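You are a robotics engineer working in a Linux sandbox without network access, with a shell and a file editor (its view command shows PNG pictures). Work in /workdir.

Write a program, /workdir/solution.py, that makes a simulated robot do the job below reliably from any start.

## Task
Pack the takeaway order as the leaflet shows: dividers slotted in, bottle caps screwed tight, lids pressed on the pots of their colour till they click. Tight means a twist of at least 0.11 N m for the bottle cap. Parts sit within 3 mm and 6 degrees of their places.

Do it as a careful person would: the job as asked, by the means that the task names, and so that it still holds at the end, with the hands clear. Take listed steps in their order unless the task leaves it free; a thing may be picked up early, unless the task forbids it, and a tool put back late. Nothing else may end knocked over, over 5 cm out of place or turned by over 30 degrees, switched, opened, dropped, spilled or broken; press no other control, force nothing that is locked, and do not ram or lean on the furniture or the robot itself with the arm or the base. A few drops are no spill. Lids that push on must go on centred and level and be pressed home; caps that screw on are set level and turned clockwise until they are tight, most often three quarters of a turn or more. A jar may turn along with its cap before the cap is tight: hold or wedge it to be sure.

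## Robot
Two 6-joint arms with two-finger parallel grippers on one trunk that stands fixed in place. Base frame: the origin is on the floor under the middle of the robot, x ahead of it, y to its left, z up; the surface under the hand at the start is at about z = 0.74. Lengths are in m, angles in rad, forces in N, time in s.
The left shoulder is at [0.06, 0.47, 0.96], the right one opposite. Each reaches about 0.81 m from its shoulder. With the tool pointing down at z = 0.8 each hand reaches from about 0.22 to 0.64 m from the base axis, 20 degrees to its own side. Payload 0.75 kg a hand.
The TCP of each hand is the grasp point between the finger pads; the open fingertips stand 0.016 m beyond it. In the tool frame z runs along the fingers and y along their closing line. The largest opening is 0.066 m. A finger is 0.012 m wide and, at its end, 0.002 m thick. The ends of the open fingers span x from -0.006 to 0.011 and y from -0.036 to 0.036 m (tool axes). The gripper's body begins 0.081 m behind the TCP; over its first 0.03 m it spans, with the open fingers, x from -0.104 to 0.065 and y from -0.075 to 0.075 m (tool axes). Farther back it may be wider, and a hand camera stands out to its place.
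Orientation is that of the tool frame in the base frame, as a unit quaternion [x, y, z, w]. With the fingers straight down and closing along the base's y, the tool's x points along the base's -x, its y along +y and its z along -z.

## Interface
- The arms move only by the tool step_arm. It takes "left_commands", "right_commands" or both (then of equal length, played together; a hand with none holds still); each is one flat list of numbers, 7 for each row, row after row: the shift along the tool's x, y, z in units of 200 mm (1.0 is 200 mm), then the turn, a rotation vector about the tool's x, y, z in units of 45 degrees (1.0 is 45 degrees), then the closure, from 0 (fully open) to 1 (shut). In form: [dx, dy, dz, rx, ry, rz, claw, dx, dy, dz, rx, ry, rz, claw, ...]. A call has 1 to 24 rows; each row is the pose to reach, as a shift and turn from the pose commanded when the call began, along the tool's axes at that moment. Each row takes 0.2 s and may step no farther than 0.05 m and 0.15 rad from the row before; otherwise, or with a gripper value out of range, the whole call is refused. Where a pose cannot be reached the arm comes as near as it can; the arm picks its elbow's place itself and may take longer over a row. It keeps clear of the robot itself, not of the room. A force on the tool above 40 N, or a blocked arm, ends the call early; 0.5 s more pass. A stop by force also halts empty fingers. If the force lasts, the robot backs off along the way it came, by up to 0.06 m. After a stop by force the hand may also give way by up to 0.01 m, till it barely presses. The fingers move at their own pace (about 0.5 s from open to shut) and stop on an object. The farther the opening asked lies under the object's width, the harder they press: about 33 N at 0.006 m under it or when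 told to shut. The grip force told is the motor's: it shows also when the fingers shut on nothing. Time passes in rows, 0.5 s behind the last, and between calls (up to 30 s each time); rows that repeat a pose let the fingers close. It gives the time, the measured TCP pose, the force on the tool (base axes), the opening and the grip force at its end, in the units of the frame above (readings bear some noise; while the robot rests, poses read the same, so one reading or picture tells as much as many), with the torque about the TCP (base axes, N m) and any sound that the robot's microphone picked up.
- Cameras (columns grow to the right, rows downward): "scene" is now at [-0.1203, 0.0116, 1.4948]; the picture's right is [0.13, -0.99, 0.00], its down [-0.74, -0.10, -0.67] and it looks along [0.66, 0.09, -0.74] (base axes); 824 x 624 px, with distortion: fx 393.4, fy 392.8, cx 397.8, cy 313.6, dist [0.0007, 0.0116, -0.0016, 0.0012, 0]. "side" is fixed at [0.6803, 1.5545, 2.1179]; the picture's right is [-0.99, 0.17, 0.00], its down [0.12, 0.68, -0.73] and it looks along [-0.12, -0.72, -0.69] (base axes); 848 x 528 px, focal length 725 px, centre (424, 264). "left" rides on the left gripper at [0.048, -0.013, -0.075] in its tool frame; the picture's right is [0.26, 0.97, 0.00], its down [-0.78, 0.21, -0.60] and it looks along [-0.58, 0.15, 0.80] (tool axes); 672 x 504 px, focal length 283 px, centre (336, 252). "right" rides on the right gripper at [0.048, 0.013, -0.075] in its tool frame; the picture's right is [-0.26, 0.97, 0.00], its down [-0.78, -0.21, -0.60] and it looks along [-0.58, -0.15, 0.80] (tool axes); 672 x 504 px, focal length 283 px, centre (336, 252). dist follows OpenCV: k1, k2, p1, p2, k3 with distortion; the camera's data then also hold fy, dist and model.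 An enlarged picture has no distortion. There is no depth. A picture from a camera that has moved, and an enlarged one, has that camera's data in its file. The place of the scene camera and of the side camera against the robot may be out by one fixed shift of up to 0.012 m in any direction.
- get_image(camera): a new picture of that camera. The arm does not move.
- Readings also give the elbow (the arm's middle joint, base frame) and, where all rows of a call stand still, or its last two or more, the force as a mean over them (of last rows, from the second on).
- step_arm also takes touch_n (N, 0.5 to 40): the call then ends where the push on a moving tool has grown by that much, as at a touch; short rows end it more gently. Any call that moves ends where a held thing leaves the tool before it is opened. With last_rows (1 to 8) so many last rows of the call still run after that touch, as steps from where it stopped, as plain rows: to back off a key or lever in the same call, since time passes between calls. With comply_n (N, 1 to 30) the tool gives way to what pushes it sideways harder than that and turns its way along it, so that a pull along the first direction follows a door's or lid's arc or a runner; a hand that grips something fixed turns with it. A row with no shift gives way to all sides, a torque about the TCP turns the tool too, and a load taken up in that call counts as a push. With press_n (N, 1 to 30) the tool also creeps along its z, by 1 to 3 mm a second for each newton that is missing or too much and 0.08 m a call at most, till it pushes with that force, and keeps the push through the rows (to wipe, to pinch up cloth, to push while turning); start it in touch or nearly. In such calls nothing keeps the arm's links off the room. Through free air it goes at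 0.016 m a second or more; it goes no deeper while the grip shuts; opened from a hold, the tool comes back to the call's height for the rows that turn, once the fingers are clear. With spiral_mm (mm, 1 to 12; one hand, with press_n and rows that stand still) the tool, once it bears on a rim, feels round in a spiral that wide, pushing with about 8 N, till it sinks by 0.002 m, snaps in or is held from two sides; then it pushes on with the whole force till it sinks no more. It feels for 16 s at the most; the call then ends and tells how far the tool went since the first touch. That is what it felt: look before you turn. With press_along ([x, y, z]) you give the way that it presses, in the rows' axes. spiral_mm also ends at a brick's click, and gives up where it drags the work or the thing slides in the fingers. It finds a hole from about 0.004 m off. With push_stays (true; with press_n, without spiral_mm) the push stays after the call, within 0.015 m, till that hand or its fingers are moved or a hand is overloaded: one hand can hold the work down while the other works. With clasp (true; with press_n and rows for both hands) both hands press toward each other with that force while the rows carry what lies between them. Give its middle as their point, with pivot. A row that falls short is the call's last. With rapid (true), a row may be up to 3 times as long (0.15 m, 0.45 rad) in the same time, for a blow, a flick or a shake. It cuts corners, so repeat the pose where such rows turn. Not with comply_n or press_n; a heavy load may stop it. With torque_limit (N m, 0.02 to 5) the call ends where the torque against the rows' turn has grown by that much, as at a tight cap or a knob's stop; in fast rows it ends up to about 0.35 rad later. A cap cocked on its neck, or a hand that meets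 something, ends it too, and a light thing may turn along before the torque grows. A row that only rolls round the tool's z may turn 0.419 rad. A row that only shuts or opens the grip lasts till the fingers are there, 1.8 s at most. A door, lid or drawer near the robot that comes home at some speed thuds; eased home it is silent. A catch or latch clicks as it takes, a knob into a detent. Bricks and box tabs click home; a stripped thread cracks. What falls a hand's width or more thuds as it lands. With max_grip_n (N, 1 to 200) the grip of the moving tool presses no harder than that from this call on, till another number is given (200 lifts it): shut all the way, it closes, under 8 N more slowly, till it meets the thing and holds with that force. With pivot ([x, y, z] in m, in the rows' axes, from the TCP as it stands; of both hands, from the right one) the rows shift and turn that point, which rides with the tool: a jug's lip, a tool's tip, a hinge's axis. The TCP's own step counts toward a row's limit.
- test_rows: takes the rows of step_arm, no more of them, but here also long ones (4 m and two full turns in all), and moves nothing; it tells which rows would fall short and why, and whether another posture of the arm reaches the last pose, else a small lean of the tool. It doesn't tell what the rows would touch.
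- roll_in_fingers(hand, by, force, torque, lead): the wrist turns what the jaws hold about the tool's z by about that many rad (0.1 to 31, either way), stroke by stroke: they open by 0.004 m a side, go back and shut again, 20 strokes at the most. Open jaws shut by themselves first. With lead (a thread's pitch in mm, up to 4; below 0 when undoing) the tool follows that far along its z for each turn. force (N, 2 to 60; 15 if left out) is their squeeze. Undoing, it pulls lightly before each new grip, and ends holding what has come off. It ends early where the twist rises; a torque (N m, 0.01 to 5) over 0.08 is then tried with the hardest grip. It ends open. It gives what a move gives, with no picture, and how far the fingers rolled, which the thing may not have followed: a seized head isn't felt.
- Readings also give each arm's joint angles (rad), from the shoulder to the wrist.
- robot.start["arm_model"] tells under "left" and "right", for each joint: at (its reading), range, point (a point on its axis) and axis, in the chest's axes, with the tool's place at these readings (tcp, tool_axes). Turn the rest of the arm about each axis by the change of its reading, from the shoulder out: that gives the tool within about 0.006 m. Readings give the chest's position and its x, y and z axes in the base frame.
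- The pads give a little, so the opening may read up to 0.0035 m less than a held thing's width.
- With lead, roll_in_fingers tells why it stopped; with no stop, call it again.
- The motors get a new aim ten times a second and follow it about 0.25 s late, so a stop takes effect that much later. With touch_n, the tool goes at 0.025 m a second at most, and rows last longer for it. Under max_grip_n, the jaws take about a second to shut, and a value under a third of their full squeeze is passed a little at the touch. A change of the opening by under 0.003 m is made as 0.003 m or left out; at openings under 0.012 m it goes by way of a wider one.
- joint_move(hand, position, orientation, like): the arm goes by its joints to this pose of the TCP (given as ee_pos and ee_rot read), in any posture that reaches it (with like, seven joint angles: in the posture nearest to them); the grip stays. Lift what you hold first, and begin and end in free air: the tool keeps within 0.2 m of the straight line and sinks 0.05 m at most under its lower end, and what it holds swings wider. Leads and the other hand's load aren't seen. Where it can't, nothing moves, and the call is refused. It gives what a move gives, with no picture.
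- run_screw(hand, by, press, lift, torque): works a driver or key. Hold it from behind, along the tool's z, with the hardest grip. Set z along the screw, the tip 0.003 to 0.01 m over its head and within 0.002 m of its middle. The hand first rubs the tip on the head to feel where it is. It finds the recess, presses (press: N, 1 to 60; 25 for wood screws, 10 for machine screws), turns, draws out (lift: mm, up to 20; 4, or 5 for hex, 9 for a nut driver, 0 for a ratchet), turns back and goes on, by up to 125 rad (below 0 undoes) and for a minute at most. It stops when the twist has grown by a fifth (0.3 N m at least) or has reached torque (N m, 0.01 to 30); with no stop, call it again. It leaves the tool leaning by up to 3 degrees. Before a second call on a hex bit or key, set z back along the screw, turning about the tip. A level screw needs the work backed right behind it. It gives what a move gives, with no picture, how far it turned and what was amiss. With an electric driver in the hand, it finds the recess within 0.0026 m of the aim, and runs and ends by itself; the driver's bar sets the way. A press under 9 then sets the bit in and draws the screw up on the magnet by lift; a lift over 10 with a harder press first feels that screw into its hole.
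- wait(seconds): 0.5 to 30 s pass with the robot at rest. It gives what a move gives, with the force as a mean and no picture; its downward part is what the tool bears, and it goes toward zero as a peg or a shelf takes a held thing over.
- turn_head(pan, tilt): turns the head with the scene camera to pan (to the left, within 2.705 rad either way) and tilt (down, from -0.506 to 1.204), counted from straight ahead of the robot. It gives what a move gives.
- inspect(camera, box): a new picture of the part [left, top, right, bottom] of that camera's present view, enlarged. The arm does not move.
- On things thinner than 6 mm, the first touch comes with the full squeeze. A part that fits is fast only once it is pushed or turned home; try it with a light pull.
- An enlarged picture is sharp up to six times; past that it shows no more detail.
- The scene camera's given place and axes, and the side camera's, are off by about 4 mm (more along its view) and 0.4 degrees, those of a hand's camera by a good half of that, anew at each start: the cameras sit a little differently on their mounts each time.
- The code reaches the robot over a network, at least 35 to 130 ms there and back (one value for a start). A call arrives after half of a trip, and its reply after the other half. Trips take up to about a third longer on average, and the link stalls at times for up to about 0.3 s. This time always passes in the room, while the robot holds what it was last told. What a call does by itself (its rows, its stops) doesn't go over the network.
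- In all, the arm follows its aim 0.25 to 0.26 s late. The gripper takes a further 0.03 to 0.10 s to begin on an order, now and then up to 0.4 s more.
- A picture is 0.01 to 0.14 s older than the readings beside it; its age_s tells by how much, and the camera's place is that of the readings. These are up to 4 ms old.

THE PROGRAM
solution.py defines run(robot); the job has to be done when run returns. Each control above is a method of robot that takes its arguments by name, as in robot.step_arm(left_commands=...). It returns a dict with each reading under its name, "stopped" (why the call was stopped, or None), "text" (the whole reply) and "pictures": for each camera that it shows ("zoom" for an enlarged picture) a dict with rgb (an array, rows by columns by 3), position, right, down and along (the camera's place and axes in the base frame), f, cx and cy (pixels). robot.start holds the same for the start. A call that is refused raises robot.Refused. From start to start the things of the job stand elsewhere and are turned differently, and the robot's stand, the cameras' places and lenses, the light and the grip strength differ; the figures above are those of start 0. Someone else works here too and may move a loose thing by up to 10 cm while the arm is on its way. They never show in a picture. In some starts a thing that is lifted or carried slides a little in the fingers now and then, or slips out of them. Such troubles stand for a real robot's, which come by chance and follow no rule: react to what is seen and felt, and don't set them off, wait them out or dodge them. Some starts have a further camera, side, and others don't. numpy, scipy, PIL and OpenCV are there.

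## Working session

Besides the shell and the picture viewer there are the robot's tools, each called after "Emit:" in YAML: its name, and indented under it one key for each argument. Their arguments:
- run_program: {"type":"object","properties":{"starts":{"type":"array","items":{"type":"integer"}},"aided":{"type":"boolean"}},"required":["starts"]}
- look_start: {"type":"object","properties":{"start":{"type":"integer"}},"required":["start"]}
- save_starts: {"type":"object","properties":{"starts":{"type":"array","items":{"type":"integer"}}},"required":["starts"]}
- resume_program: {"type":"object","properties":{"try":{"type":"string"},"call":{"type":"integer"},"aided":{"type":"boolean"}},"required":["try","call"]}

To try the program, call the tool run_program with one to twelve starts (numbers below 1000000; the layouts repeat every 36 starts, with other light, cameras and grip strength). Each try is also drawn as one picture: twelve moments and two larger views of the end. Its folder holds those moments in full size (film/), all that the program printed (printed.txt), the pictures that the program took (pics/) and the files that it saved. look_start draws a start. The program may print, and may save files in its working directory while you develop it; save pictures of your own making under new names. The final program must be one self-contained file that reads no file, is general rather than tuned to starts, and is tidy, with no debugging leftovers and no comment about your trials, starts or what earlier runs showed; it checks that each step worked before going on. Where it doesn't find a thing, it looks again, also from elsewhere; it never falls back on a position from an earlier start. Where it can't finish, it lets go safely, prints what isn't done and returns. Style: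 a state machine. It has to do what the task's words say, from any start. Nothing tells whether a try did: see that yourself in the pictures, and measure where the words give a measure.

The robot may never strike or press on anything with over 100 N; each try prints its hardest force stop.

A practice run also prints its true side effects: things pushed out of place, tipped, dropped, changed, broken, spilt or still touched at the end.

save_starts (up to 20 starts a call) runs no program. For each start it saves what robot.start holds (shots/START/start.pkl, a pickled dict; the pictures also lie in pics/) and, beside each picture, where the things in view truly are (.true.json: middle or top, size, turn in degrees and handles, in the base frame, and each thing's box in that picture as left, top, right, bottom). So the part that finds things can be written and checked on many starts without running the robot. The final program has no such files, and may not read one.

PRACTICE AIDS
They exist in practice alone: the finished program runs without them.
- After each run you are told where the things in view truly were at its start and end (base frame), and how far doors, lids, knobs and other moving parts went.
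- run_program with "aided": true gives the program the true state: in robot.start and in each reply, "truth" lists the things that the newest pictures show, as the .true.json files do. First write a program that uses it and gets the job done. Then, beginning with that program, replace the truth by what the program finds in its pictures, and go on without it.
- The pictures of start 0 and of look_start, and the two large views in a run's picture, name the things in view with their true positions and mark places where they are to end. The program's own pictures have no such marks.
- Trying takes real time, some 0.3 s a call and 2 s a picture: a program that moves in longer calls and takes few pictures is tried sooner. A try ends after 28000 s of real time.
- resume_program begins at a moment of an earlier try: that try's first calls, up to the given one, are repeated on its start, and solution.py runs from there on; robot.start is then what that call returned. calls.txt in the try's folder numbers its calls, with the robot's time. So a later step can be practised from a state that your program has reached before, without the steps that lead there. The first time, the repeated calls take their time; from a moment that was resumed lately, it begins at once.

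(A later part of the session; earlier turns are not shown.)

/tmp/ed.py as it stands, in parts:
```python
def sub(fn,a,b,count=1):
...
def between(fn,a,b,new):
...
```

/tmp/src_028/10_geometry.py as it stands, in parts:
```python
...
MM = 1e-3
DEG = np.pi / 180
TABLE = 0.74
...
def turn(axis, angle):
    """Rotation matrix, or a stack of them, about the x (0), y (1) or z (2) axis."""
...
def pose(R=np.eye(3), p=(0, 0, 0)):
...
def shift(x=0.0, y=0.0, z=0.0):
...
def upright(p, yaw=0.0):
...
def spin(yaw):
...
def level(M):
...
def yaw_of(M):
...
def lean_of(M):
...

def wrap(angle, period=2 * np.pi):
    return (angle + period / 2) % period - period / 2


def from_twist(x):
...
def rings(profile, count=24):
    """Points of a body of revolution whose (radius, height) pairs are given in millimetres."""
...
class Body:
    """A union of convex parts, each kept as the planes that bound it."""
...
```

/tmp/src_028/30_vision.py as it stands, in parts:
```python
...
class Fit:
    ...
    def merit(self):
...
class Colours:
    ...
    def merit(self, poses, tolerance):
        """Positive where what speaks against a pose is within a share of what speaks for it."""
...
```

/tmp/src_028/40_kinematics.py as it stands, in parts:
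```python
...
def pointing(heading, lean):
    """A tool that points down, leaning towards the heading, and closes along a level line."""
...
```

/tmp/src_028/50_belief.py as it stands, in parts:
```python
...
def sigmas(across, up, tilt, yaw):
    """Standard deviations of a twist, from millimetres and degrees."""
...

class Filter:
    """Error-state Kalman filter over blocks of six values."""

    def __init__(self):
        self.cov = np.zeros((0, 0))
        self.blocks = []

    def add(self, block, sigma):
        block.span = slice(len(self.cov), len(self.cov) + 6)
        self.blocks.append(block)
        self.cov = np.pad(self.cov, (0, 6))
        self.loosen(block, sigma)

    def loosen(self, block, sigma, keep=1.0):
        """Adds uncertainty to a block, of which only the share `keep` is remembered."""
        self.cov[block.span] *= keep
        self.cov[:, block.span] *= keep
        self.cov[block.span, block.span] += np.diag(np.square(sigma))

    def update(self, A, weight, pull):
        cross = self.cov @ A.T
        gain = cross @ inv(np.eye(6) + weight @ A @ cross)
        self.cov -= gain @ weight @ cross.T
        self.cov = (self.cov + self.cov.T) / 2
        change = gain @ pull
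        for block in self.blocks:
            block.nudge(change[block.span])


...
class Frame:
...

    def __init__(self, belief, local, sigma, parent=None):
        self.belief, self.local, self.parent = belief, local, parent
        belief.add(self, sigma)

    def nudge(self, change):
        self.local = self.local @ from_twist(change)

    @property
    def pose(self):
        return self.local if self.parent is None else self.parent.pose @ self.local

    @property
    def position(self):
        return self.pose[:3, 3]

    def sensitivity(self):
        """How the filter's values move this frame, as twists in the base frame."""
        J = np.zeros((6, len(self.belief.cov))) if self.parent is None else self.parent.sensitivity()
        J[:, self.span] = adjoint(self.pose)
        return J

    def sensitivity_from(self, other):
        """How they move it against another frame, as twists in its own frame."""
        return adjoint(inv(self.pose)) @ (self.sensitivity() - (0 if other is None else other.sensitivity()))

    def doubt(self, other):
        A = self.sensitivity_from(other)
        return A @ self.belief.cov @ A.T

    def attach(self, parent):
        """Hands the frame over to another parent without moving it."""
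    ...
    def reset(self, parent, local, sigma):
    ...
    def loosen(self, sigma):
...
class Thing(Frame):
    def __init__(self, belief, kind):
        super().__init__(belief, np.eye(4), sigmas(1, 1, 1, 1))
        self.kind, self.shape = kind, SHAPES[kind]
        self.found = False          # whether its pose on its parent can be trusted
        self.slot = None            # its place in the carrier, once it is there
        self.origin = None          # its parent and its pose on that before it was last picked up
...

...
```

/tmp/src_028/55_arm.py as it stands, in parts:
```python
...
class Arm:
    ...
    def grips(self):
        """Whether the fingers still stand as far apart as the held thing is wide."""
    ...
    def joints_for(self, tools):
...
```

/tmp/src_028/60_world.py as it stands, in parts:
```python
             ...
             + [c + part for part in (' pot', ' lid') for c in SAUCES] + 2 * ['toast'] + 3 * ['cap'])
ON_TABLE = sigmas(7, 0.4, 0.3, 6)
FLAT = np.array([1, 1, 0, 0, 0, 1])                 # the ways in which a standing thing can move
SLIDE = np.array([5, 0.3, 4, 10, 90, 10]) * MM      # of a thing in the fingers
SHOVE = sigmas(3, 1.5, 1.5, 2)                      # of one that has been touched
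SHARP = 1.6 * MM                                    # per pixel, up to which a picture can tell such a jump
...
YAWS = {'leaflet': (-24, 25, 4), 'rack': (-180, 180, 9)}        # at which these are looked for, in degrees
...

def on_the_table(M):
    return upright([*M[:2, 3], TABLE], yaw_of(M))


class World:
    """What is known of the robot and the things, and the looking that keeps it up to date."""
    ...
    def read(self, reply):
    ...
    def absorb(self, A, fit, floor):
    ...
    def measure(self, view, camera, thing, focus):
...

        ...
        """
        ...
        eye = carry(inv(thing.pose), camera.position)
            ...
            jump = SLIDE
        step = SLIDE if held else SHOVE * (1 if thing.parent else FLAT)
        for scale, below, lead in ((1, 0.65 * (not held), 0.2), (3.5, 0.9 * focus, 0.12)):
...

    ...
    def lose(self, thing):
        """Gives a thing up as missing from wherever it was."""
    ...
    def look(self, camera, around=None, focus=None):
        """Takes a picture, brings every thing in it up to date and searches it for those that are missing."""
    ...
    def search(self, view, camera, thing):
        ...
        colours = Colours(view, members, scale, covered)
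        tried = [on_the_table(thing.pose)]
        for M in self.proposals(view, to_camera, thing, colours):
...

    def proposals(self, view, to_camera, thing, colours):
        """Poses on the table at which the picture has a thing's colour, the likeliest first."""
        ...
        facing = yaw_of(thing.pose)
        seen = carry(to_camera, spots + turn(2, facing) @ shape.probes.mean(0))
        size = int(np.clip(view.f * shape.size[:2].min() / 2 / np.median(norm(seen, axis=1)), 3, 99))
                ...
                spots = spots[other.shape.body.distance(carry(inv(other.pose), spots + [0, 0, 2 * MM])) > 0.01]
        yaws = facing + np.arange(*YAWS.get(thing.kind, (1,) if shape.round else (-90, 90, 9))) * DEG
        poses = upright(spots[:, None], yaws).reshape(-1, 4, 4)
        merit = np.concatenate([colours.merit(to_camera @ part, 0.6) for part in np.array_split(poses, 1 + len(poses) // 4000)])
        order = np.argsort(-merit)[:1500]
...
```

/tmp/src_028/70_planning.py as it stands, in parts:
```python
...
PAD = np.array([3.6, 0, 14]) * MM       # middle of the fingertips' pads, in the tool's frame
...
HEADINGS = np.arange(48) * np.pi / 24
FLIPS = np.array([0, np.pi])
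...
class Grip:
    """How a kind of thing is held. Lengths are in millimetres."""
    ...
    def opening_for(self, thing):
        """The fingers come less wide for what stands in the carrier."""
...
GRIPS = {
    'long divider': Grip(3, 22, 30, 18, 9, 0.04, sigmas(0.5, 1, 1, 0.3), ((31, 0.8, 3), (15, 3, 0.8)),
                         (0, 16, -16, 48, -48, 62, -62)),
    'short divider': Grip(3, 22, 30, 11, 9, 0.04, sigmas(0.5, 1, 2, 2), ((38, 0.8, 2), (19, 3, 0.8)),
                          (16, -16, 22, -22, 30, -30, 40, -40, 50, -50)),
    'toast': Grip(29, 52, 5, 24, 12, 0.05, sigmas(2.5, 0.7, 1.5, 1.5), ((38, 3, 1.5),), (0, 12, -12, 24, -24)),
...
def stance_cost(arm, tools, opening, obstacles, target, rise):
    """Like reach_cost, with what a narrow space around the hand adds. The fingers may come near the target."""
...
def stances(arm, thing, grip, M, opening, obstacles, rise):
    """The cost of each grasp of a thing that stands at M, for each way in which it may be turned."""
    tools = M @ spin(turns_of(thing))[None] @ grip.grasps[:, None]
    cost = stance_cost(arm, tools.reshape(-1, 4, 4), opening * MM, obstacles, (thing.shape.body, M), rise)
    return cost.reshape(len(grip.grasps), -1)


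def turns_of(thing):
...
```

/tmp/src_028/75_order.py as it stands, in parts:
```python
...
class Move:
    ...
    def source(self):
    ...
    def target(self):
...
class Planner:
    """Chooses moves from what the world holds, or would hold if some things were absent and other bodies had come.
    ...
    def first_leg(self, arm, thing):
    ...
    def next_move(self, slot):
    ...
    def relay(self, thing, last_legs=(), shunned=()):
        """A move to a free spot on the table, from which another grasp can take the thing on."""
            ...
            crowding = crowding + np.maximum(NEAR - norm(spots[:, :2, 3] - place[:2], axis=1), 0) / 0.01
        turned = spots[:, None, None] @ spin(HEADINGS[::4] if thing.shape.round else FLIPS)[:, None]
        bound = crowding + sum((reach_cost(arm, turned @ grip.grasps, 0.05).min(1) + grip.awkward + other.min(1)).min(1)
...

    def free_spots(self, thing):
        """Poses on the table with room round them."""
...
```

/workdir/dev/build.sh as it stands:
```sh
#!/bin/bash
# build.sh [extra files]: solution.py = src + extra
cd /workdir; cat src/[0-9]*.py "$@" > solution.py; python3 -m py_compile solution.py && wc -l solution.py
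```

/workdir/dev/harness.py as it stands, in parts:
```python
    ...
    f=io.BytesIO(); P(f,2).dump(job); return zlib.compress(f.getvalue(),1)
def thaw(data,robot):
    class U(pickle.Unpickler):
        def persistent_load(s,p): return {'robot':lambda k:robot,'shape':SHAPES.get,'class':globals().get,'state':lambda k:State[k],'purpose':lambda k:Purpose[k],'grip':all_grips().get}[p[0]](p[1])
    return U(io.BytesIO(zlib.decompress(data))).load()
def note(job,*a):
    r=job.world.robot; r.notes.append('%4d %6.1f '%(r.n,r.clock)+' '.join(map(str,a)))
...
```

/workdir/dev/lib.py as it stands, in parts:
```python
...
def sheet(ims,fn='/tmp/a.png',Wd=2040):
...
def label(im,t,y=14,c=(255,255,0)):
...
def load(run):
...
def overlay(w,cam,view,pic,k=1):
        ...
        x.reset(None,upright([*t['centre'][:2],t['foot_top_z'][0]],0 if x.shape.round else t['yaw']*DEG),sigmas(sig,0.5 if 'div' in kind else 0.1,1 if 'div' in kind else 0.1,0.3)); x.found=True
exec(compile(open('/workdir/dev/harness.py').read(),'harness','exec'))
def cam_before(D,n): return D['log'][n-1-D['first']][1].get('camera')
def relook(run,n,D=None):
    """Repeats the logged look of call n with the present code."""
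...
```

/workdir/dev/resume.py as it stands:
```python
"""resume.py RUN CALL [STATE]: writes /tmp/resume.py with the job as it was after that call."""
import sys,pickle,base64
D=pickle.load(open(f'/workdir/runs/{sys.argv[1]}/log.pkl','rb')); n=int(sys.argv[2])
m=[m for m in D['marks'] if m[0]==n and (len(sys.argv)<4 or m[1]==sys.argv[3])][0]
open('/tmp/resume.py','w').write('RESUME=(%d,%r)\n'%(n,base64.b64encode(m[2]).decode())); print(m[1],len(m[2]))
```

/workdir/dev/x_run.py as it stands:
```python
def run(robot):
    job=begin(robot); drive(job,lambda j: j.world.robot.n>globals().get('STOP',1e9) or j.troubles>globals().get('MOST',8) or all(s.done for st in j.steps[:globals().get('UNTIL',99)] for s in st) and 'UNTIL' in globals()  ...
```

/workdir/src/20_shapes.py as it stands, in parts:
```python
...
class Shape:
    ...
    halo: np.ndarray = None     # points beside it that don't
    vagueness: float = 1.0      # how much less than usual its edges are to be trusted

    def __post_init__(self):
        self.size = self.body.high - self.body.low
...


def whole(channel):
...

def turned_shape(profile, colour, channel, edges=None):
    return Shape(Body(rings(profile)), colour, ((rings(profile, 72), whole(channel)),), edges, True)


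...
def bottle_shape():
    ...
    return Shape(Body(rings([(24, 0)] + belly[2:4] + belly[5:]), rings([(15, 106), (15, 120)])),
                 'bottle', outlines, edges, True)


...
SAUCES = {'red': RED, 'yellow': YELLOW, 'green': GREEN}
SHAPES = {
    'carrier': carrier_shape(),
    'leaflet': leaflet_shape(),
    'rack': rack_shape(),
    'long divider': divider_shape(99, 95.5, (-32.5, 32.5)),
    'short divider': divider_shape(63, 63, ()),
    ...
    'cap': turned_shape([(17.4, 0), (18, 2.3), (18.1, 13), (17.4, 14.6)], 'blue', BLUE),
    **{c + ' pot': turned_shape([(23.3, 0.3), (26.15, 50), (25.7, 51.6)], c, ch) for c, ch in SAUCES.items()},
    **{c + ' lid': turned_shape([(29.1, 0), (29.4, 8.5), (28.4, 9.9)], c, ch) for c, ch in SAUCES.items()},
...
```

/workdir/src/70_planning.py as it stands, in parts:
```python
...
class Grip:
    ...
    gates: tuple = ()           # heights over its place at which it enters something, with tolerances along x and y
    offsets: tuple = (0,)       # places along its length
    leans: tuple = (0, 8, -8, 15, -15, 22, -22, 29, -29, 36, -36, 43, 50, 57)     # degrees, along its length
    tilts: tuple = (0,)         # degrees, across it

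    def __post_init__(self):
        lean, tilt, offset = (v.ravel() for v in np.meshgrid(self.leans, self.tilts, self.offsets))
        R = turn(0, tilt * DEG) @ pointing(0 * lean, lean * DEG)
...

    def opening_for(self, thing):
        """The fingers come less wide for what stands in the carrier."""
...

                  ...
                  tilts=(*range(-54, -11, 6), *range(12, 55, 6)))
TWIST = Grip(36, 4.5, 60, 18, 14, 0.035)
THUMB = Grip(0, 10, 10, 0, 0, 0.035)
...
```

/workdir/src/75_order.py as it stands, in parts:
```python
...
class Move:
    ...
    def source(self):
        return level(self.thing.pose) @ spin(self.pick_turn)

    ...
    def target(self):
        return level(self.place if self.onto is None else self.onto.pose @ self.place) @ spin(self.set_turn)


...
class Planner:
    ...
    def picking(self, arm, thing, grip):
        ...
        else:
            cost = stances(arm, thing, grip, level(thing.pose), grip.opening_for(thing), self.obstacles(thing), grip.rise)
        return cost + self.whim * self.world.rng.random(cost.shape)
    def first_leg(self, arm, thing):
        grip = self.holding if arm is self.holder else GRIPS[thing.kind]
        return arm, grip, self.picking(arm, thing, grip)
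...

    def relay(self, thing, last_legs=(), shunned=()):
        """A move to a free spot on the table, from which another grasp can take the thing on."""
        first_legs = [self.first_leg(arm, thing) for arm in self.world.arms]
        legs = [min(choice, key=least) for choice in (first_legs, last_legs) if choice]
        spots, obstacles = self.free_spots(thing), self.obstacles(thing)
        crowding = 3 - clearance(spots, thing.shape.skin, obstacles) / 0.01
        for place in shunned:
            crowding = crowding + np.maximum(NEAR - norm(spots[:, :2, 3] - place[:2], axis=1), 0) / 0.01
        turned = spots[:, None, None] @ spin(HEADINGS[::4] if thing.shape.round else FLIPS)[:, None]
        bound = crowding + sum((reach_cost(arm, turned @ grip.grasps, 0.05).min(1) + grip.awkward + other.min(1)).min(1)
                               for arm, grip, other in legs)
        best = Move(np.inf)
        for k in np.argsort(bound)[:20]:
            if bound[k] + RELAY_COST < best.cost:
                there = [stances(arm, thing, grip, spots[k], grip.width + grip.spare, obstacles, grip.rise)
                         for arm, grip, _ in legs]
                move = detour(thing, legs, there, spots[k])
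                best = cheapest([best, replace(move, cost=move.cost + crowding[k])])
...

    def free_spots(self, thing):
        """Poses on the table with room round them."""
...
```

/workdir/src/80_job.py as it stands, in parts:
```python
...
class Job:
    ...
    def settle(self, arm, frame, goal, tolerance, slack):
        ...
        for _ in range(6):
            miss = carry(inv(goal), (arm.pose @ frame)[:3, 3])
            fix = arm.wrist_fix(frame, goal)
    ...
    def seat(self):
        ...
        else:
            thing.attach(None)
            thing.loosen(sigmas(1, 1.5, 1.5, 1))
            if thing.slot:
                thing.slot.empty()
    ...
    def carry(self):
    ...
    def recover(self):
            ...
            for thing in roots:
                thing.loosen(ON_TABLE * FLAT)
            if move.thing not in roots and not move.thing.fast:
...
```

View /tmp/a.png

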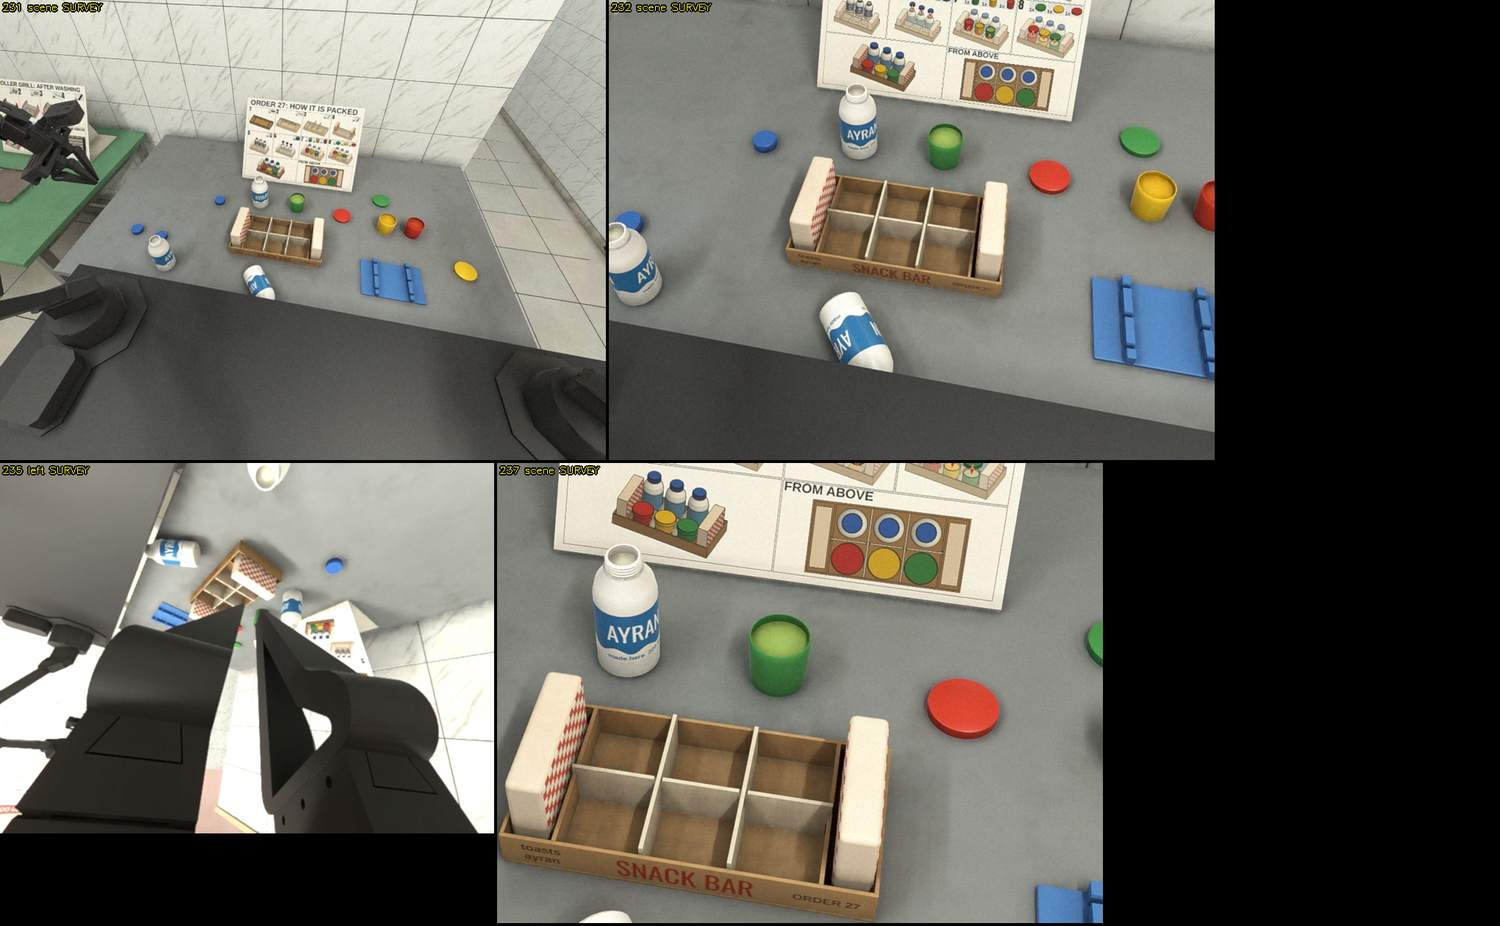

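```bash
cd /workdir; export OMP_NUM_THREADS=1 OPENBLAS_NUM_THREADS=1; cat /tmp/ed.py; python3 - <<'E'
exec(open('/tmp/ed.py').read())
g='src/10_geometry.py'
sub(g,'''def wrap(angle''','''def fallen(M):
    return lean_of(M) > 45 * DEG


def at_rest(M):
    """A standing thing's pose without its small tilt, or a fallen one's as it is."""
    return M if fallen(M) else level(M)


def wrap(angle''')
s='src/20_shapes.py'
sub(s,'''    vagueness: float = 1.0      # how much less than usual its edges are to be trusted
''','''    vagueness: float = 1.0      # how much less than usual its edges are to be trusted
    lying: np.ndarray = None    # its pose when it has fallen over along x, from the spot on the table under its middle
''')
sub(s,'''def turned_shape(profile, colour, channel, edges=None):
    return Shape(Body(rings(profile)), colour, ((rings(profile, 72), whole(channel)),), edges, True)
''','''def on_its_side(radius, height, taper=0.0):
    return shift(z=radius * MM) @ pose(turn(1, np.pi / 2 - taper)) @ shift(z=-height / 2 * MM)


def turned_shape(profile, colour, channel, lying=None):
    return Shape(Body(rings(profile)), colour, ((rings(profile, 72), whole(channel)),), round=True, lying=lying)
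''')
sub(s,''''bottle', outlines, edges, True)''',''''bottle', outlines, edges, round=True, lying=on_its_side(27.1, 120))''')
sub(s,'''    **{c + ' pot': turned_shape([(23.3, 0.3), (26.15, 50), (25.7, 51.6)], c, ch) for c, ch in SAUCES.items()},''',
'''    **{c + ' pot': turned_shape([(23.3, 0.3), (26.15, 50), (25.7, 51.6)], c, ch, on_its_side(24.7, 51.6, 3.3 * DEG))
       for c, ch in SAUCES.items()},''')
b='src/50_belief.py'
sub(b,'''class Filter:''','''def in_axes_of(M, sigma):
    """Standard deviations along the axes of a pose, from those along the base's."""
    return np.sqrt(sigma.reshape(2, 3) ** 2 @ M[:3, :3] ** 2).ravel()


class Filter:''')
sub(b,'''        self.slot = None            # its place''','''        self.upset = False          # whether it has ever been lost, so that it may have fallen over
        self.slot = None            # its place''')
sub(b,'''    @property
    def root(self):''','''    @property
    def rests(self):
        """The ways in which it may rest on the table."""
        return [np.eye(4)] + [self.shape.lying] * (self.upset and self.shape.lying is not None)

    def put_on_table(self, M):
        """Takes it to rest on the table, at about a pose."""
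        if fallen(M) and self.shape.lying is not None:
            M = upright([*carry(M, self.shape.body.middle)[:2], TABLE], np.arctan2(M[1, 2], M[0, 2])) @ self.shape.lying
        else:
            M = upright([*M[:2, 3], TABLE], yaw_of(M))
        self.reset(None, M, in_axes_of(M, ON_TABLE))

    @property
    def root(self):''')
sub(b,'''class Filter:''','''ON_TABLE = sigmas(7, 0.4, 0.3, 6)


class Filter:''')
w='src/60_world.py'
sub(w,'''ON_TABLE = sigmas(7, 0.4, 0.3, 6)
''','')
sub(w,'''def on_the_table(M):
    return upright([*M[:2, 3], TABLE], yaw_of(M))


''','''def distinct(poses, count):
    """The first few poses that aren't close to an earlier one."""
    kept = []
    for M in poses:
        if all(norm((M - other)[:3, 3]) > 0.02 or abs(wrap(yaw_of(M) - yaw_of(other))) > 0.3 for other in kept):
            kept.append(M)
        if len(kept) == count:
            break
    return kept


''')
sub(w,"step = SLIDE if held else SHOVE * (1 if thing.parent else FLAT)","step = SLIDE if held else SHOVE if thing.parent else in_axes_of(thing.pose, SHOVE * FLAT)")
sub(w,'''        thing.attach(None)
        thing.local, thing.found = on_the_table(thing.local), False
''','''        thing.put_on_table(thing.pose)
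        thing.found, thing.upset = False, True
''')
between(w,'''        tried = [on_the_table(thing.pose)]''','''    def proposals''','''        tried = [thing.pose]
        for rest in thing.rests:
            tried += distinct(self.proposals(view, to_camera, thing, rest, colours), 10)
        thing.found, best = True, None
        for M in tried:
            thing.put_on_table(M)
            fit = self.fit(view, camera, thing, riders)
            if (fit and fit.good and fit.matched >= 20 and (best is None or fit.merit > best[0])
                    and colours.merit(to_camera @ thing.pose @ from_twist(fit.twist), 2 * (fit.share - 0.6))):
                best = fit.merit, thing.pose @ from_twist(fit.twist)
            if best and best[0] > 0.75 and not riders:
                break
        thing.found = best is not None
        thing.put_on_table(best[1] if best else tried[0])
        if best:
            thing.fit = self.fit(view, camera, thing, riders)
            if thing.fit and thing is not self.leaflet:
                thing.loosen(in_axes_of(thing.pose, sigmas(50, 0, 0, 0)))
                self.absorb(thing.sensitivity_from(camera), thing.fit, sigmas(0.8, 0.8, 0.4, 0.3))

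''')
sub(w,"def proposals(self, view, to_camera, thing, colours):","def proposals(self, view, to_camera, thing, rest, colours):")
sub(w,"spots + turn(2, facing) @ shape.probes.mean(0))","spots + carry(spin(facing) @ rest, shape.probes.mean(0)))")
sub(w,'''        yaws = facing + np.arange(*YAWS.get(thing.kind, (1,) if shape.round else (-90, 90, 9))) * DEG
        poses = upright(spots[:, None], yaws).reshape(-1, 4, 4)
''','''        yaws = (-180, 180, 12) if fallen(rest) else (1,) if shape.round else YAWS.get(thing.kind, (-90, 90, 9))
        poses = upright(spots[:, None], facing + np.arange(*yaws) * DEG).reshape(-1, 4, 4) @ rest
''')
p='src/70_planning.py'
sub(p,'''    offsets: tuple = (0,)       # places along its length
''','''    offsets: tuple = (0,)       # places along its length
    shares: tuple = (1,)        # of that height, at which it may be held as well
''')
between(p,"        lean, tilt, offset = (v","    def opening_for",'''        choices = np.meshgrid(self.leans, self.tilts, self.offsets, self.shares)
        lean, tilt, offset, share = (choice.ravel() for choice in choices)
        R = turn(0, tilt * DEG) @ pointing(0 * lean, lean * DEG)
        height = share * self.height + 2 * np.cos(lean * DEG) + 5 * np.abs(np.sin(lean * DEG))
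        pads = np.c_[offset, np.clip(0.1 * tilt, -3, 3), height] * MM
        self.grasps = pose(R, pads - R @ PAD)       # the tool in the thing's frame
        self.awkward = (lean / 22) ** 2 + (tilt / 10) ** 2 + (offset / 30) ** 2 + ((1 - share) / 0.3) ** 2

''')
sub(p,'''TWIST = Grip(''','''ON_ITS_SIDE = {kind: replace(grip, leans=np.outer((36, 43, 50, 57, 72, 90), (1, -1)), shares=(1, 0.7, 0.4))
               for kind, grip in GRIPS.items() if SHAPES[kind].lying is not None}
TWIST = Grip(''')
o='src/75_order.py'
sub(o,"return level(self.thing.pose) @ spin(self.pick_turn)","return at_rest(self.thing.pose) @ spin(self.pick_turn)")
sub(o,"return level(self.place if self.onto is None","return at_rest(self.place if self.onto is None")
sub(o,"cost = stances(arm, thing, grip, level(thing.pose), grip.opening_for(thing), self.obstacles(thing), grip.rise)","M = at_rest(thing.pose)\n            cost = stances(arm, thing, grip, M, grip.opening_for(thing), self.obstacles(thing), grip.rise)")
sub(o,"grip = self.holding if arm is self.holder else GRIPS[thing.kind]","grips = ON_ITS_SIDE if fallen(thing.pose) else GRIPS\n        grip = self.holding if arm is self.holder else grips[thing.kind]")
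sub(o,'''    def relay(self, thing, last_legs=(), shunned=()):
        """A move to a free spot on the table, from which another grasp can take the thing on."""
        first_legs = [self.first_leg(arm, thing) for arm in self.world.arms]
        legs = [min(choice, key=least) for choice in (first_legs, last_legs) if choice]
        spots, obstacles = self.free_spots(thing), self.obstacles(thing)
''','''    def relay(self, thing, last_legs=(), shunned=()):
        """A move to a free spot on the table, from which another grasp can take the thing on.

        A fallen thing that can't be stood up at once is first laid with its top towards the robot.
        """
        first_legs = [self.first_leg(arm, thing) for arm in self.world.arms]
        legs = [min(choice, key=least) for choice in (first_legs, last_legs) if choice]
        move = self.to_free_spot(thing, np.eye(4), legs, shunned)
        if np.isinf(move.cost) and fallen(thing.pose):
            grip = GRIPS[thing.kind]
            legs = [legs[0], (legs[0][0], grip, np.zeros((len(grip.grasps), 1)))]
            move = self.to_free_spot(thing, spin(np.pi) @ thing.shape.lying, legs, shunned)
        return move

    def to_free_spot(self, thing, rest, legs, shunned):
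        spots, obstacles = self.free_spots(thing, rest), self.obstacles(thing)
''')
sub(o,"def free_spots(self, thing):","def free_spots(self, thing, rest):")
sub(o,"[:, None], yaws).reshape(-1, 4, 4)\n        spots = spots[self","[:, None], yaws).reshape(-1, 4, 4) @ rest\n        spots = spots[self")
j='src/80_job.py'
sub(j,"miss = carry(inv(goal), (arm.pose @ frame)[:3, 3])","miss = carry(inv(level(goal)), (arm.pose @ frame)[:3, 3])")
sub(j,"thing.loosen(ON_TABLE * FLAT)","thing.loosen(in_axes_of(thing.pose, ON_TABLE * FLAT))")
sub('dev/harness.py',"def thaw(data,robot):","def thaw(data,robot):\n    job=thaw0(data,robot)\n    for t in job.world.things: t.upset=getattr(t,'upset',False)\n    return job\ndef thaw0(data,robot):")
E
sed -n '/def search/,/def proposals/p' src/60_world.py; cat dev/surveys.py
```

```text
def sub(fn,a,b,count=1):
    s=open(fn).read(); assert a in s,(fn,a); open(fn,'w').write(s.replace(a,b,count))
def between(fn,a,b,new):
    s=open(fn).read(); i=s.index(a); j=s.index(b,i) if b else len(s); open(fn,'w').write(s[:i]+new+s[j:])
    def search(self, view, camera, thing):
        """Tries its last place and the likeliest few others on the table for a missing thing and what rides on it."""
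        to_camera, riders = inv(camera.pose), self.riders(thing)
        members = [(t.shape, inv(thing.pose) @ t.pose) for t in [thing, *riders]]
        scale = view.f / norm(carry(to_camera, [0.45, camera.position[1], TABLE]))
        covered = view.covered([(body, to_camera @ B) for body, B, _ in self.bodies(camera)], 2)
        colours = Colours(view, members, scale, covered)
        tried = [thing.pose]
        for rest in thing.rests:
            tried += distinct(self.proposals(view, to_camera, thing, rest, colours), 10)
        thing.found, best = True, None
        for M in tried:
            thing.put_on_table(M)
            fit = self.fit(view, camera, thing, riders)
            if (fit and fit.good and fit.matched >= 20 and (best is None or fit.merit > best[0])
                    and colours.merit(to_camera @ thing.pose @ from_twist(fit.twist), 2 * (fit.share - 0.6))):
                best = fit.merit, thing.pose @ from_twist(fit.twist)
            if best and best[0] > 0.75 and not riders:
                break
        thing.found = best is not None
        thing.put_on_table(best[1] if best else tried[0])
        if best:
            thing.fit = self.fit(view, camera, thing, riders)
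            if thing.fit and thing is not self.leaflet:
                thing.loosen(in_axes_of(thing.pose, sigmas(50, 0, 0, 0)))
                self.absorb(thing.sensitivity_from(camera), thing.fit, sigmas(0.8, 0.8, 0.4, 0.3))

    def proposals(self, view, to_camera, thing, rest, colours):
"""surveys.py [N...] [-v]: repeats logged first surveys; missing things and ghosts after each picture."""
exec(open('/workdir/dev/lib.py').read())
def survey(n,verbose=False,upto=99):
    L=pickle.load(open(f'/workdir/surveys/{n}.pkl','rb'))
    class R: start=unpack(L[0][2])
    w=World(R); T={}; out=[]; t0=time.time(); ims=[]
    for _,_,r in L:
        for t in r.get('truth') or []: T[t['name'],tuple(np.round(t['centre'],2))]=t
    ab=lambda t:t.kind[:2]+t.kind.split()[-1][0]*(' ' in t.kind)
    def ghosts():
        g=[]
        for t in w.things:
            own=[x for x in T.values() if KIND.get(x['name'],x['name'])==t.kind]
            if t.known and own and min(norm(carry(t.pose,[0,0,t.shape.size[2]/2])-x['centre']) for x in own)>0.028: g.append(ab(t))
        return g
    for m,k,r in L[1:]:
        if 'left_ee_pos' in r: w.read(r)
        if m in('inspect','get_image'):
            pic=list(unpack(r)['pictures'].values())[0]; w.photograph=lambda c,a=None: pic
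            cam=w.scene if k['camera']=='scene' else w.arms[k['camera']=='right'].camera
            if len(out)==upto: return w,cam,pic
            globals()['SPY']=[]; v=w.look(cam,None if m=='get_image' else 1)
            for kind,M,fit,sh in SPY if '-s' in sys.argv else []:
                own=[x for x in T.values() if KIND.get(x['name'],x['name'])==kind]
                d=min(norm(carry(M,[0,0,SHAPES[kind].size[2]/2])-x['centre']) for x in own)/MM if own else -1
                open('/tmp/spy.txt','a').write('%s %d %s %.0f %d %d %.2f %.2f %.2f\n'%(n,len(out),kind.replace(' ','_'),d,fit.matched,fit.expected,*sh))
            out.append(','.join([ab(t) for t in w.things if not t.found]+['!'+g for g in ghosts()]))
            if verbose: ims.append(overlay(w,cam,v,pic))
    print('%3s %4.1fs'%(n,time.time()-t0),' | '.join(out),flush=True)
    if verbose: sheet(ims)
if __name__=='__main__' and sys.argv[0].endswith('surveys.py'):
    ns=[a for a in sys.argv[1:] if a[0]!='-'] or sorted([f.split('/')[-1][:-4] for f in glob.glob('/workdir/surveys/*.pkl')],key=int)
    if '-a' in sys.argv: ns=ns[::2]
    if '-b' in sys.argv: ns=ns[1::2]
    for n in ns: survey(n,'-v' in sys.argv)
```

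```bash
cd /workdir; export OMP_NUM_THREADS=1 OPENBLAS_NUM_THREADS=1; python3 - <<'E'
exec(open('/tmp/ed.py').read())
b='src/50_belief.py'
sub(b,'''    @property
    def rests(self):''','''    @property
    def lies(self):
        return self.shape.lying is not None and fallen(self.pose)

    @property
    def rests(self):''')
o='src/75_order.py'
sub(o,"ON_ITS_SIDE if fallen(thing.pose) else","ON_ITS_SIDE if thing.lies else")
sub(o,"np.isinf(move.cost) and fallen(thing.pose)","np.isinf(move.cost) and thing.lies")
E
cat > /tmp/t1.py <<'E'
exec(open('/workdir/dev/lib.py').read())
run='028_start18'; D=load(run); ims=[]
for n in [l[0] for l in D['looks'] if 229<l[0]<266]:
    job,cam,around,pic,tr=relook(run,n,D); w=job.world
    b=[t for t in w.things if t.kind=='bottle' and (t.slot or not t.found)][0]; w.lose(b)
    t0=time.time(); v=w.look(cam,around); dt=time.time()-t0
    print(n,cam.name,'%.1fs'%dt,b.found,b.found and (carry(b.pose,b.shape.body.middle).round(4),np.round(np.arctan2(b.pose[1,2],b.pose[0,2])/DEG,1),np.round(lean_of(b.pose)/DEG,1),b.fit.matched,b.fit.expected),[t['centre'] for t in tr or [] if 'ayran' in t['name'] and t['centre'][2]<.78])
    if b.found: ims.append(label(overlay(w,cam,v,pic),n))
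sheet(ims[:6])
E
python3 /tmp/t1.py
```

```text
231 scene 2.6s True (array([0.2337, 0.1288, 0.7671]), np.float64(-141.8), np.float64(90.0), 49, 60) [[0.23, 0.133, 0.766]]
232 scene 1.5s True (array([0.2333, 0.129 , 0.7671]), np.float64(-141.8), np.float64(90.0), 90, 102) [[0.23, 0.133, 0.766]]
233 scene 0.1s False False [[0.23, 0.133, 0.766]]
234 scene 0.9s True (array([0.2335, 0.1291, 0.767 ]), np.float64(-141.7), np.float64(90.1), 61, 66) [[0.23, 0.133, 0.766]]
235 left 0.9s False False [[0.23, 0.133, 0.766]]
236 right 0.7s False False [[0.23, 0.133, 0.766]]
237 scene 1.5s False False [[0.23, 0.133, 0.766]]
238 left 0.5s False False [[0.23, 0.133, 0.766]]
239 right 1.3s False False [[0.23, 0.133, 0.766]]
241 left 0.2s False False [[0.23, 0.133, 0.766]]
242 scene 0.8s True (array([0.2337, 0.129 , 0.767 ]), np.float64(-141.7), np.float64(90.1), 60, 66) [[0.23, 0.133, 0.766]]
244 left 0.2s False False [[0.23, 0.133, 0.766]]
245 scene 0.6s True (array([0.2335, 0.1292, 0.767 ]), np.float64(-141.9), np.float64(90.1), 63, 67) [[0.23, 0.133, 0.766]]
247 left 1.3s True (array([0.2342, 0.1293, 0.767 ]), np.float64(-141.3), np.float64(90.1), 77, 103) [[0.23, 0.133, 0.766]]
248 scene 0.6s True (array([0.2338, 0.1292, 0.767 ]), np.float64(-141.6), np.float64(90.1), 61, 67) [[0.23, 0.133, 0.766]]
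250 left 1.8s False False [[0.23, 0.133, 0.766]]
251 scene 0.7s True (array([0.2336, 0.1293, 0.767 ]), np.float64(-141.7), np.float64(90.1), 60, 67) [[0.23, 0.133, 0.766]]
254 right 0.2s False False [[0.23, 0.133, 0.766]]
255 scene 0.1s False False [[0.23, 0.133, 0.766]]
257 right 0.2s False False [[0.23, 0.133, 0.766]]
258 scene 1.4s False False [[0.23, 0.133, 0.766]]
260 right 0.2s False False [[0.23, 0.133, 0.766]]
261 scene 0.2s False False [[0.23, 0.133, 0.766]]
263 right 1.1s False False [[0.23, 0.133, 0.766]]
264 scene 0.1s False False [[0.23, 0.133, 0.766]]
```

View /tmp/a.png

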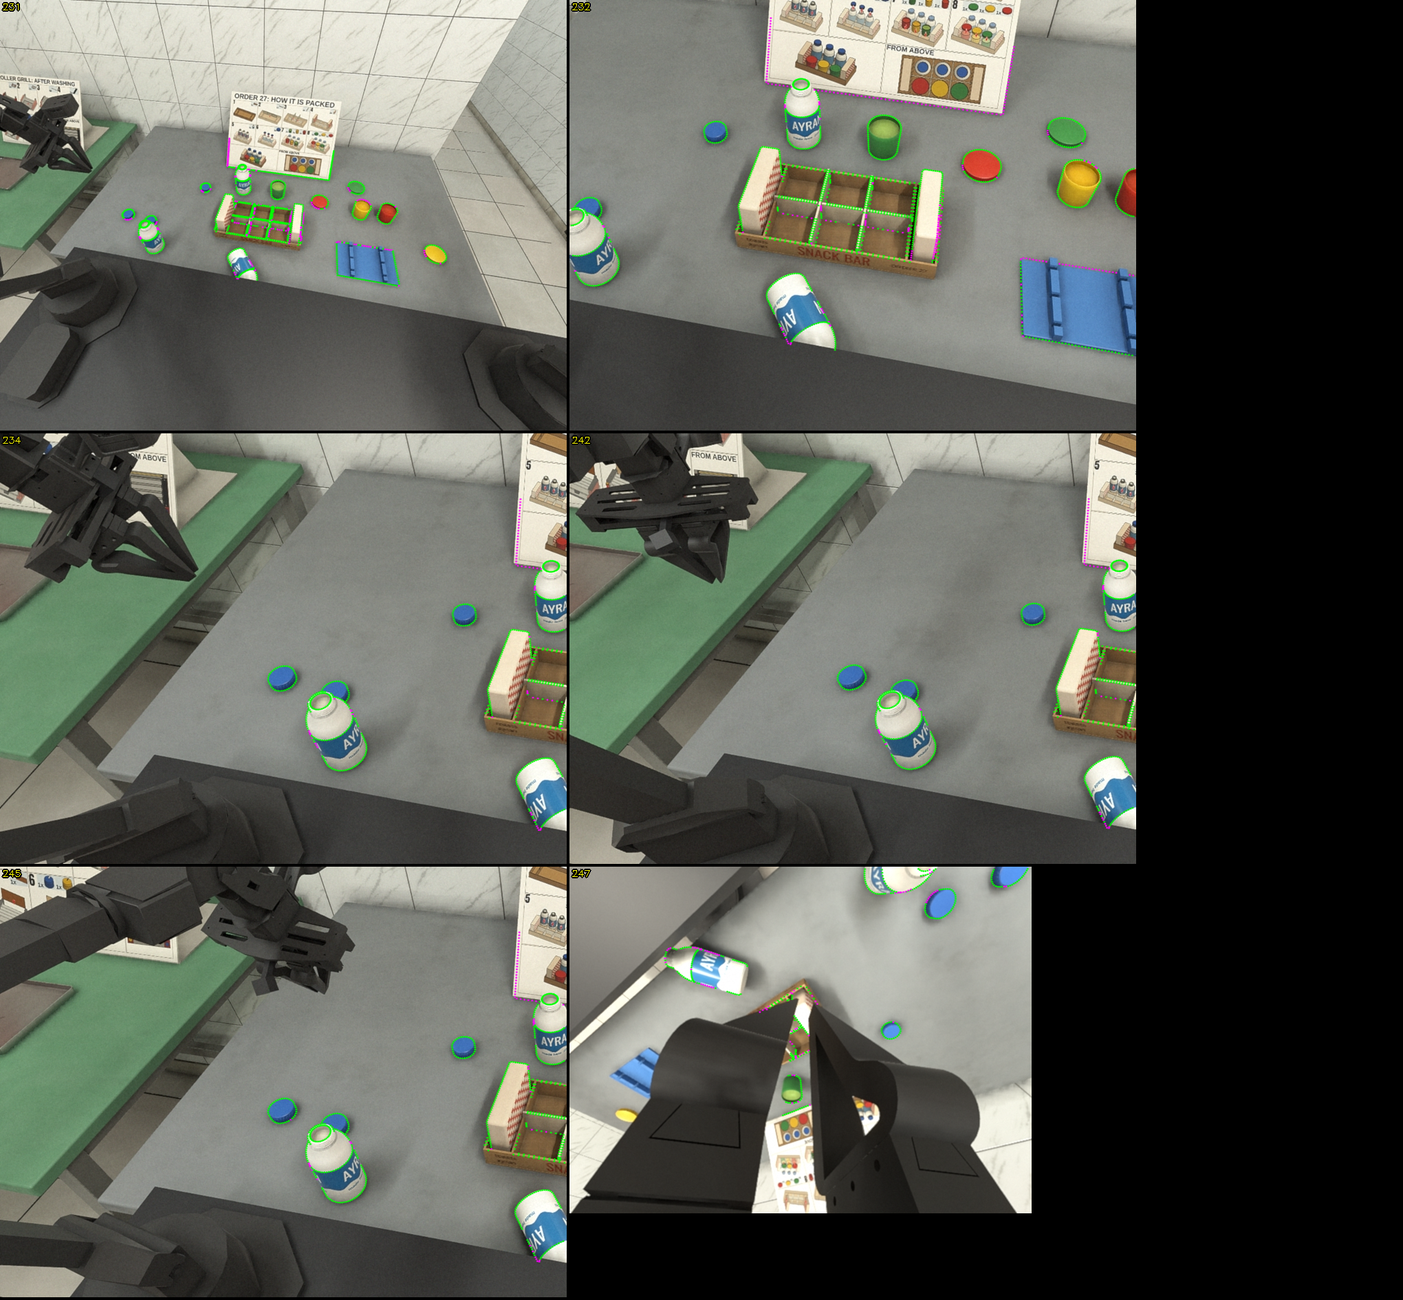

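```bash
cd /workdir; export OMP_NUM_THREADS=1 OPENBLAS_NUM_THREADS=1; python3 dev/resume.py 028_start18 228 SURVEY; printf 'MOST=8\nUNTIL=4\n' > /tmp/opt.py; dev/build.sh dev/harness.py dev/x_run.py /tmp/opt.py /tmp/resume.py
cat > /tmp/t2.py <<'E'
exec(open('/workdir/dev/lib.py').read())
run='028_start18'; D=load(run)
job,cam,around,pic,tr=relook(run,232,D); w=job.world
b=[t for t in w.things if t.kind=='bottle' and (t.slot or not t.found)][0]; w.lose(b); v=w.look(cam,around)
for t in w.things:
    if t.kind=='bottle' and t is not b: t.found=False
slot=[s for s in job.slots if s.kind=='bottle'][0]
t0=time.time(); m=Planner(w).next_move(slot); print(time.time()-t0,m.cost,m.arm and m.arm.name,m.slot is not None)
if m.arm:
    for name,M in(('pick',m.source@m.grasp),('set',m.target@m.grasp)): print(name,M[:3,3],M[:3,2],M[:3,1],m.arm.joints_for(M))
    print(carry(m.grasp,PAD),lean_of(m.target)/DEG)
E
python3 /tmp/t2.py
```

```text
SURVEY 257364
2616 solution.py
6.411128282546997 21.938260825261164 right False
pick [0.2477 0.1273 0.7773] [-0.1721  0.7201 -0.6722] [-0.4373  0.5556  0.7071] [ 1.1138  0.9027  1.3427  1.2513  0.5421 -0.417 ]
set [ 0.3603 -0.0837  0.781 ] [ 0.309   0.2462 -0.9187] [0.     0.9659 0.2588] [ 0.9544  0.557   1.8295 -0.2841  0.3962  1.263 ]
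[0.     0.     0.0488] 90.0
```

```bash
cd /workdir; export OMP_NUM_THREADS=1 OPENBLAS_NUM_THREADS=1; python3 - <<'E'
exec(open('/tmp/ed.py').read())
p='src/70_planning.py'
sub(p,'''    """The cost of each grasp of a thing that stands at M, for each way in which it may be turned."""
    tools = M @ spin(turns_of(thing))[None] @ grip.grasps[:, None]
    cost = stance_cost(arm, tools.reshape(-1, 4, 4), opening * MM, obstacles, (thing.shape.body, M), rise)
    return cost.reshape(len(grip.grasps), -1)
''','''    """The cost of each grasp of a thing that rests at M, for each way in which it may be turned about its own z.

    The fingers come straight down, so a turn that would put one of them under a fallen thing is ruled out.
    """
    tools = M @ spin(turns_of(thing))[None] @ grip.grasps[:, None]
    cost, even = np.full(tools.shape[:2], np.inf), np.abs(tools[..., 2, 1] - grip.grasps[:, None, 2, 1]) < 4 * DEG
    cost[even] = stance_cost(arm, tools[even], opening * MM, obstacles, (thing.shape.body, M), rise)
    return cost
''')
o='src/75_order.py'
sub(o,"spin(HEADINGS[::4] if thing.shape.round else FLIPS)","spin(HEADINGS[::4] if thing.shape.round and not fallen(rest) else FLIPS)")
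E
python3 /tmp/t2.py
```

```text
8.102778434753418 31.43980890443856 left False
pick [0.2453 0.1384 0.7811] [ 0.0006  0.0005 -1.    ] [-0.6179  0.7863  0.    ] [ 1.0562  0.4336  1.9921 -0.0232  0.7547  1.7184]
set [0.4452 0.36   0.7811] [ 0.  0. -1.] [0. 1. 0.] [ 0.2735  0.4856  1.8891 -0.0216  0.8039  0.2683]
[0.     0.     0.0484] 90.0
```

```bash
cd /workdir; dev/build.sh dev/harness.py dev/x_run.py /tmp/opt.py /tmp/resume.py
```

```text
2620 solution.py
```

Emit:
resume_program:
  try: "028_start18"
  call: 228
  aided: true

```text
start 18: the program ran to its end; ended at 486 s after 116 calls; force stops 0; side effects: none; picture: runs/029_start18/film.png
truly, at the start (base frame, m): takeaway carrier middle [0.402, 0.116, 0.757], turned -88.0 degrees; long divider middle [0.375, -0.219, 0.766], turned -90.0 degrees; short divider middle [0.295, -0.219, 0.766], turned -90.0 degrees; short divider middle [0.335, -0.219, 0.766], turned -90.0 degrees; ayran bottle middle [0.265, 0.171, 0.8], turned 128.0 degrees; ayran bottle middle [0.557, 0.211, 0.8], turned 126.0 degrees; ayran bottle middle [0.268, 0.431, 0.8], turned -164.0 degrees; relish pot middle [0.516, -0.299, 0.766], turned -88.0 degrees; mustard pot middle [0.517, -0.215, 0.766], turned -55.0 degrees; herb dip pot middle [0.556, 0.08, 0.766], turned -99.0 degrees; wrapped toast middle [0.453, 0.365, 0.78], turned 122.0 degrees; wrapped toast middle [0.266, 0.305, 0.78], turned -79.0 degrees; bottle cap middle [0.535, 0.355, 0.747], turned 94.0 degrees; bottle cap middle [0.352, 0.488, 0.747], turned -138.0 degrees; bottle cap middle [0.363, 0.578, 0.747], turned -13.0 degrees; red pot lid middle [0.546, -0.077, 0.745], turned -43.0 degrees
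truly, at the end (base frame, m): takeaway carrier middle [0.403, 0.118, 0.757], turned -90.0 degrees; long divider middle [0.403, 0.118, 0.762], turned 90.0 degrees; short divider middle [0.403, 0.15, 0.762], turned 0.0 degrees; short divider middle [0.403, 0.086, 0.762], turned 180.0 degrees; ayran bottle middle [0.435, 0.182, 0.803], turned 86.0 degrees; ayran bottle middle [0.435, 0.052, 0.803], turned 50.0 degrees; ayran bottle middle [0.435, 0.118, 0.803], turned 145.0 degrees; relish pot middle [0.516, -0.299, 0.766], turned -88.0 degrees; mustard pot middle [0.517, -0.215, 0.766], turned -55.0 degrees; herb dip pot middle [0.556, 0.08, 0.766], turned -99.0 degrees; wrapped toast middle [0.403, -0.001, 0.783], turned -179.0 degrees; wrapped toast middle [0.403, 0.235, 0.783], turned -1.0 degrees; bottle cap middle [0.535, 0.355, 0.747], turned 94.0 degrees; bottle cap middle [0.352, 0.488, 0.747], turned -138.0 degrees; bottle cap middle [0.363, 0.578, 0.747], turned -13.0 degrees; red pot lid middle [0.546, -0.077, 0.745], turned -43.0 degrees
true lr0.0 sr0.5 sr0.5 tt0.0 tt2.0 be1.1 be0.5 be1.1
calls 344 clock 484.6 done 8
```

```bash
cd /workdir; cut -c1-130 runs/029_start18/notes.txt; ls runs/029_start18/film
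```

```text
 239  326.0 SURVEY bottle  fit 5/57
 243  342.4 SEARCH bottle  fit 62/67
 243  342.4 ARRANGE bottle  fit 62/67
 243  342.4 CHOOSE bottle BRING left span 0 cost 0.6 lean 8 off 0 
 248  350.8 APPROACH bottle  fit 162/188
 255  357.9 GRIP bottle open 52.7 inhand [ 2.  -0.4  1.3 -0.5 -0.6  0. ] fit 122/163
 263  365.7 CARRY bottle err [ 1.1 -0.6 47.6  0.3 -0.1 -0. ] fit 133/171
 269  372.6 SET bottle err [ 0.5 -0.5  0.6  0.2 -0.2 -0.2] fit 133/171
 271  375.4 RELEASE bottle  fit 133/171
 272  375.4 CHECK bottle err [-0.  -0.1  0.1  0.1 -0.1 -0. ] fit 122/166
 272  375.4 CHOOSE bottle BRING left span 0 cost 0.0 lean 0 off 0 
 277  383.8 APPROACH bottle  fit 151/180
 283  390.4 GRIP bottle open 53.4 inhand [ 0.7 -0.   1.7 -0.  -0.8 -0. ] fit 122/184
 287  399.2 CARRY bottle err [ 3.  -0.  49.4 -0.  -0.4 -0.3] fit 107/152
 294  406.5 SET bottle err [-0.6  0.1  0.6 -0.1  0.1 -0. ] fit 107/152
 296  409.6 RELEASE bottle  fit 107/152
 297  409.6 CHECK bottle err [-0.8  0.2  0.3 -0.  -0.1 -0.1] fit 132/155
 297  409.6 CHOOSE bottle BRING left span 0 cost 30.6 lean 72 off 0 RELAY
 300  423.8 APPROACH bottle  fit 59/75
 306  430.9 GRIP bottle open 52.6 inhand [ 0.6  0.1 -0.2  0.4 -1.  -0.1] fit 67/84
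 311  438.8 CARRY bottle err [ 8.6  0.9  2.3 -0.   0.2  0.2] fit 64/91
 313  440.9 SET bottle err [-0.3  0.4 -0.5 -0.1 -0.  -0.2] fit 64/91
 315  444.5 RELEASE bottle  fit 64/91
 316  444.5 CHECK bottle err [ 0.2  0.3 -1.  -0.1 -0.5 -0.2] fit 86/91
 316  444.5 CHOOSE bottle BRING left span 0 cost 7.2 lean 50 off 0 
 319  454.9 APPROACH bottle  fit 128/156
 325  461.4 GRIP bottle open 52.6 inhand [ 0.2 -0.5 -1.  -0.7  0.2 -0. ] fit 98/133
 333  476.1 CARRY bottle err [ 0.1 -1.  47.6  0.  -0.1 -0.1] fit 69/115
 338  482.3 SET bottle err [ 0.1  0.1  0.6  0.1 -0.1  0.1] fit 69/115
 340  484.6 RELEASE bottle  fit 69/115
 341  484.6 CHECK bottle err [-0.7  0.4 -0.   0.1  0.3  0. ] fit 69/80
00_0s.png
01_35s.png
02_60s.png
03_86s.png
04_113s.png
05_144s.png
06_173s.png
07_215s.png
08_271s.png
09_337s.png
10_419s.png
11_486s.png
```

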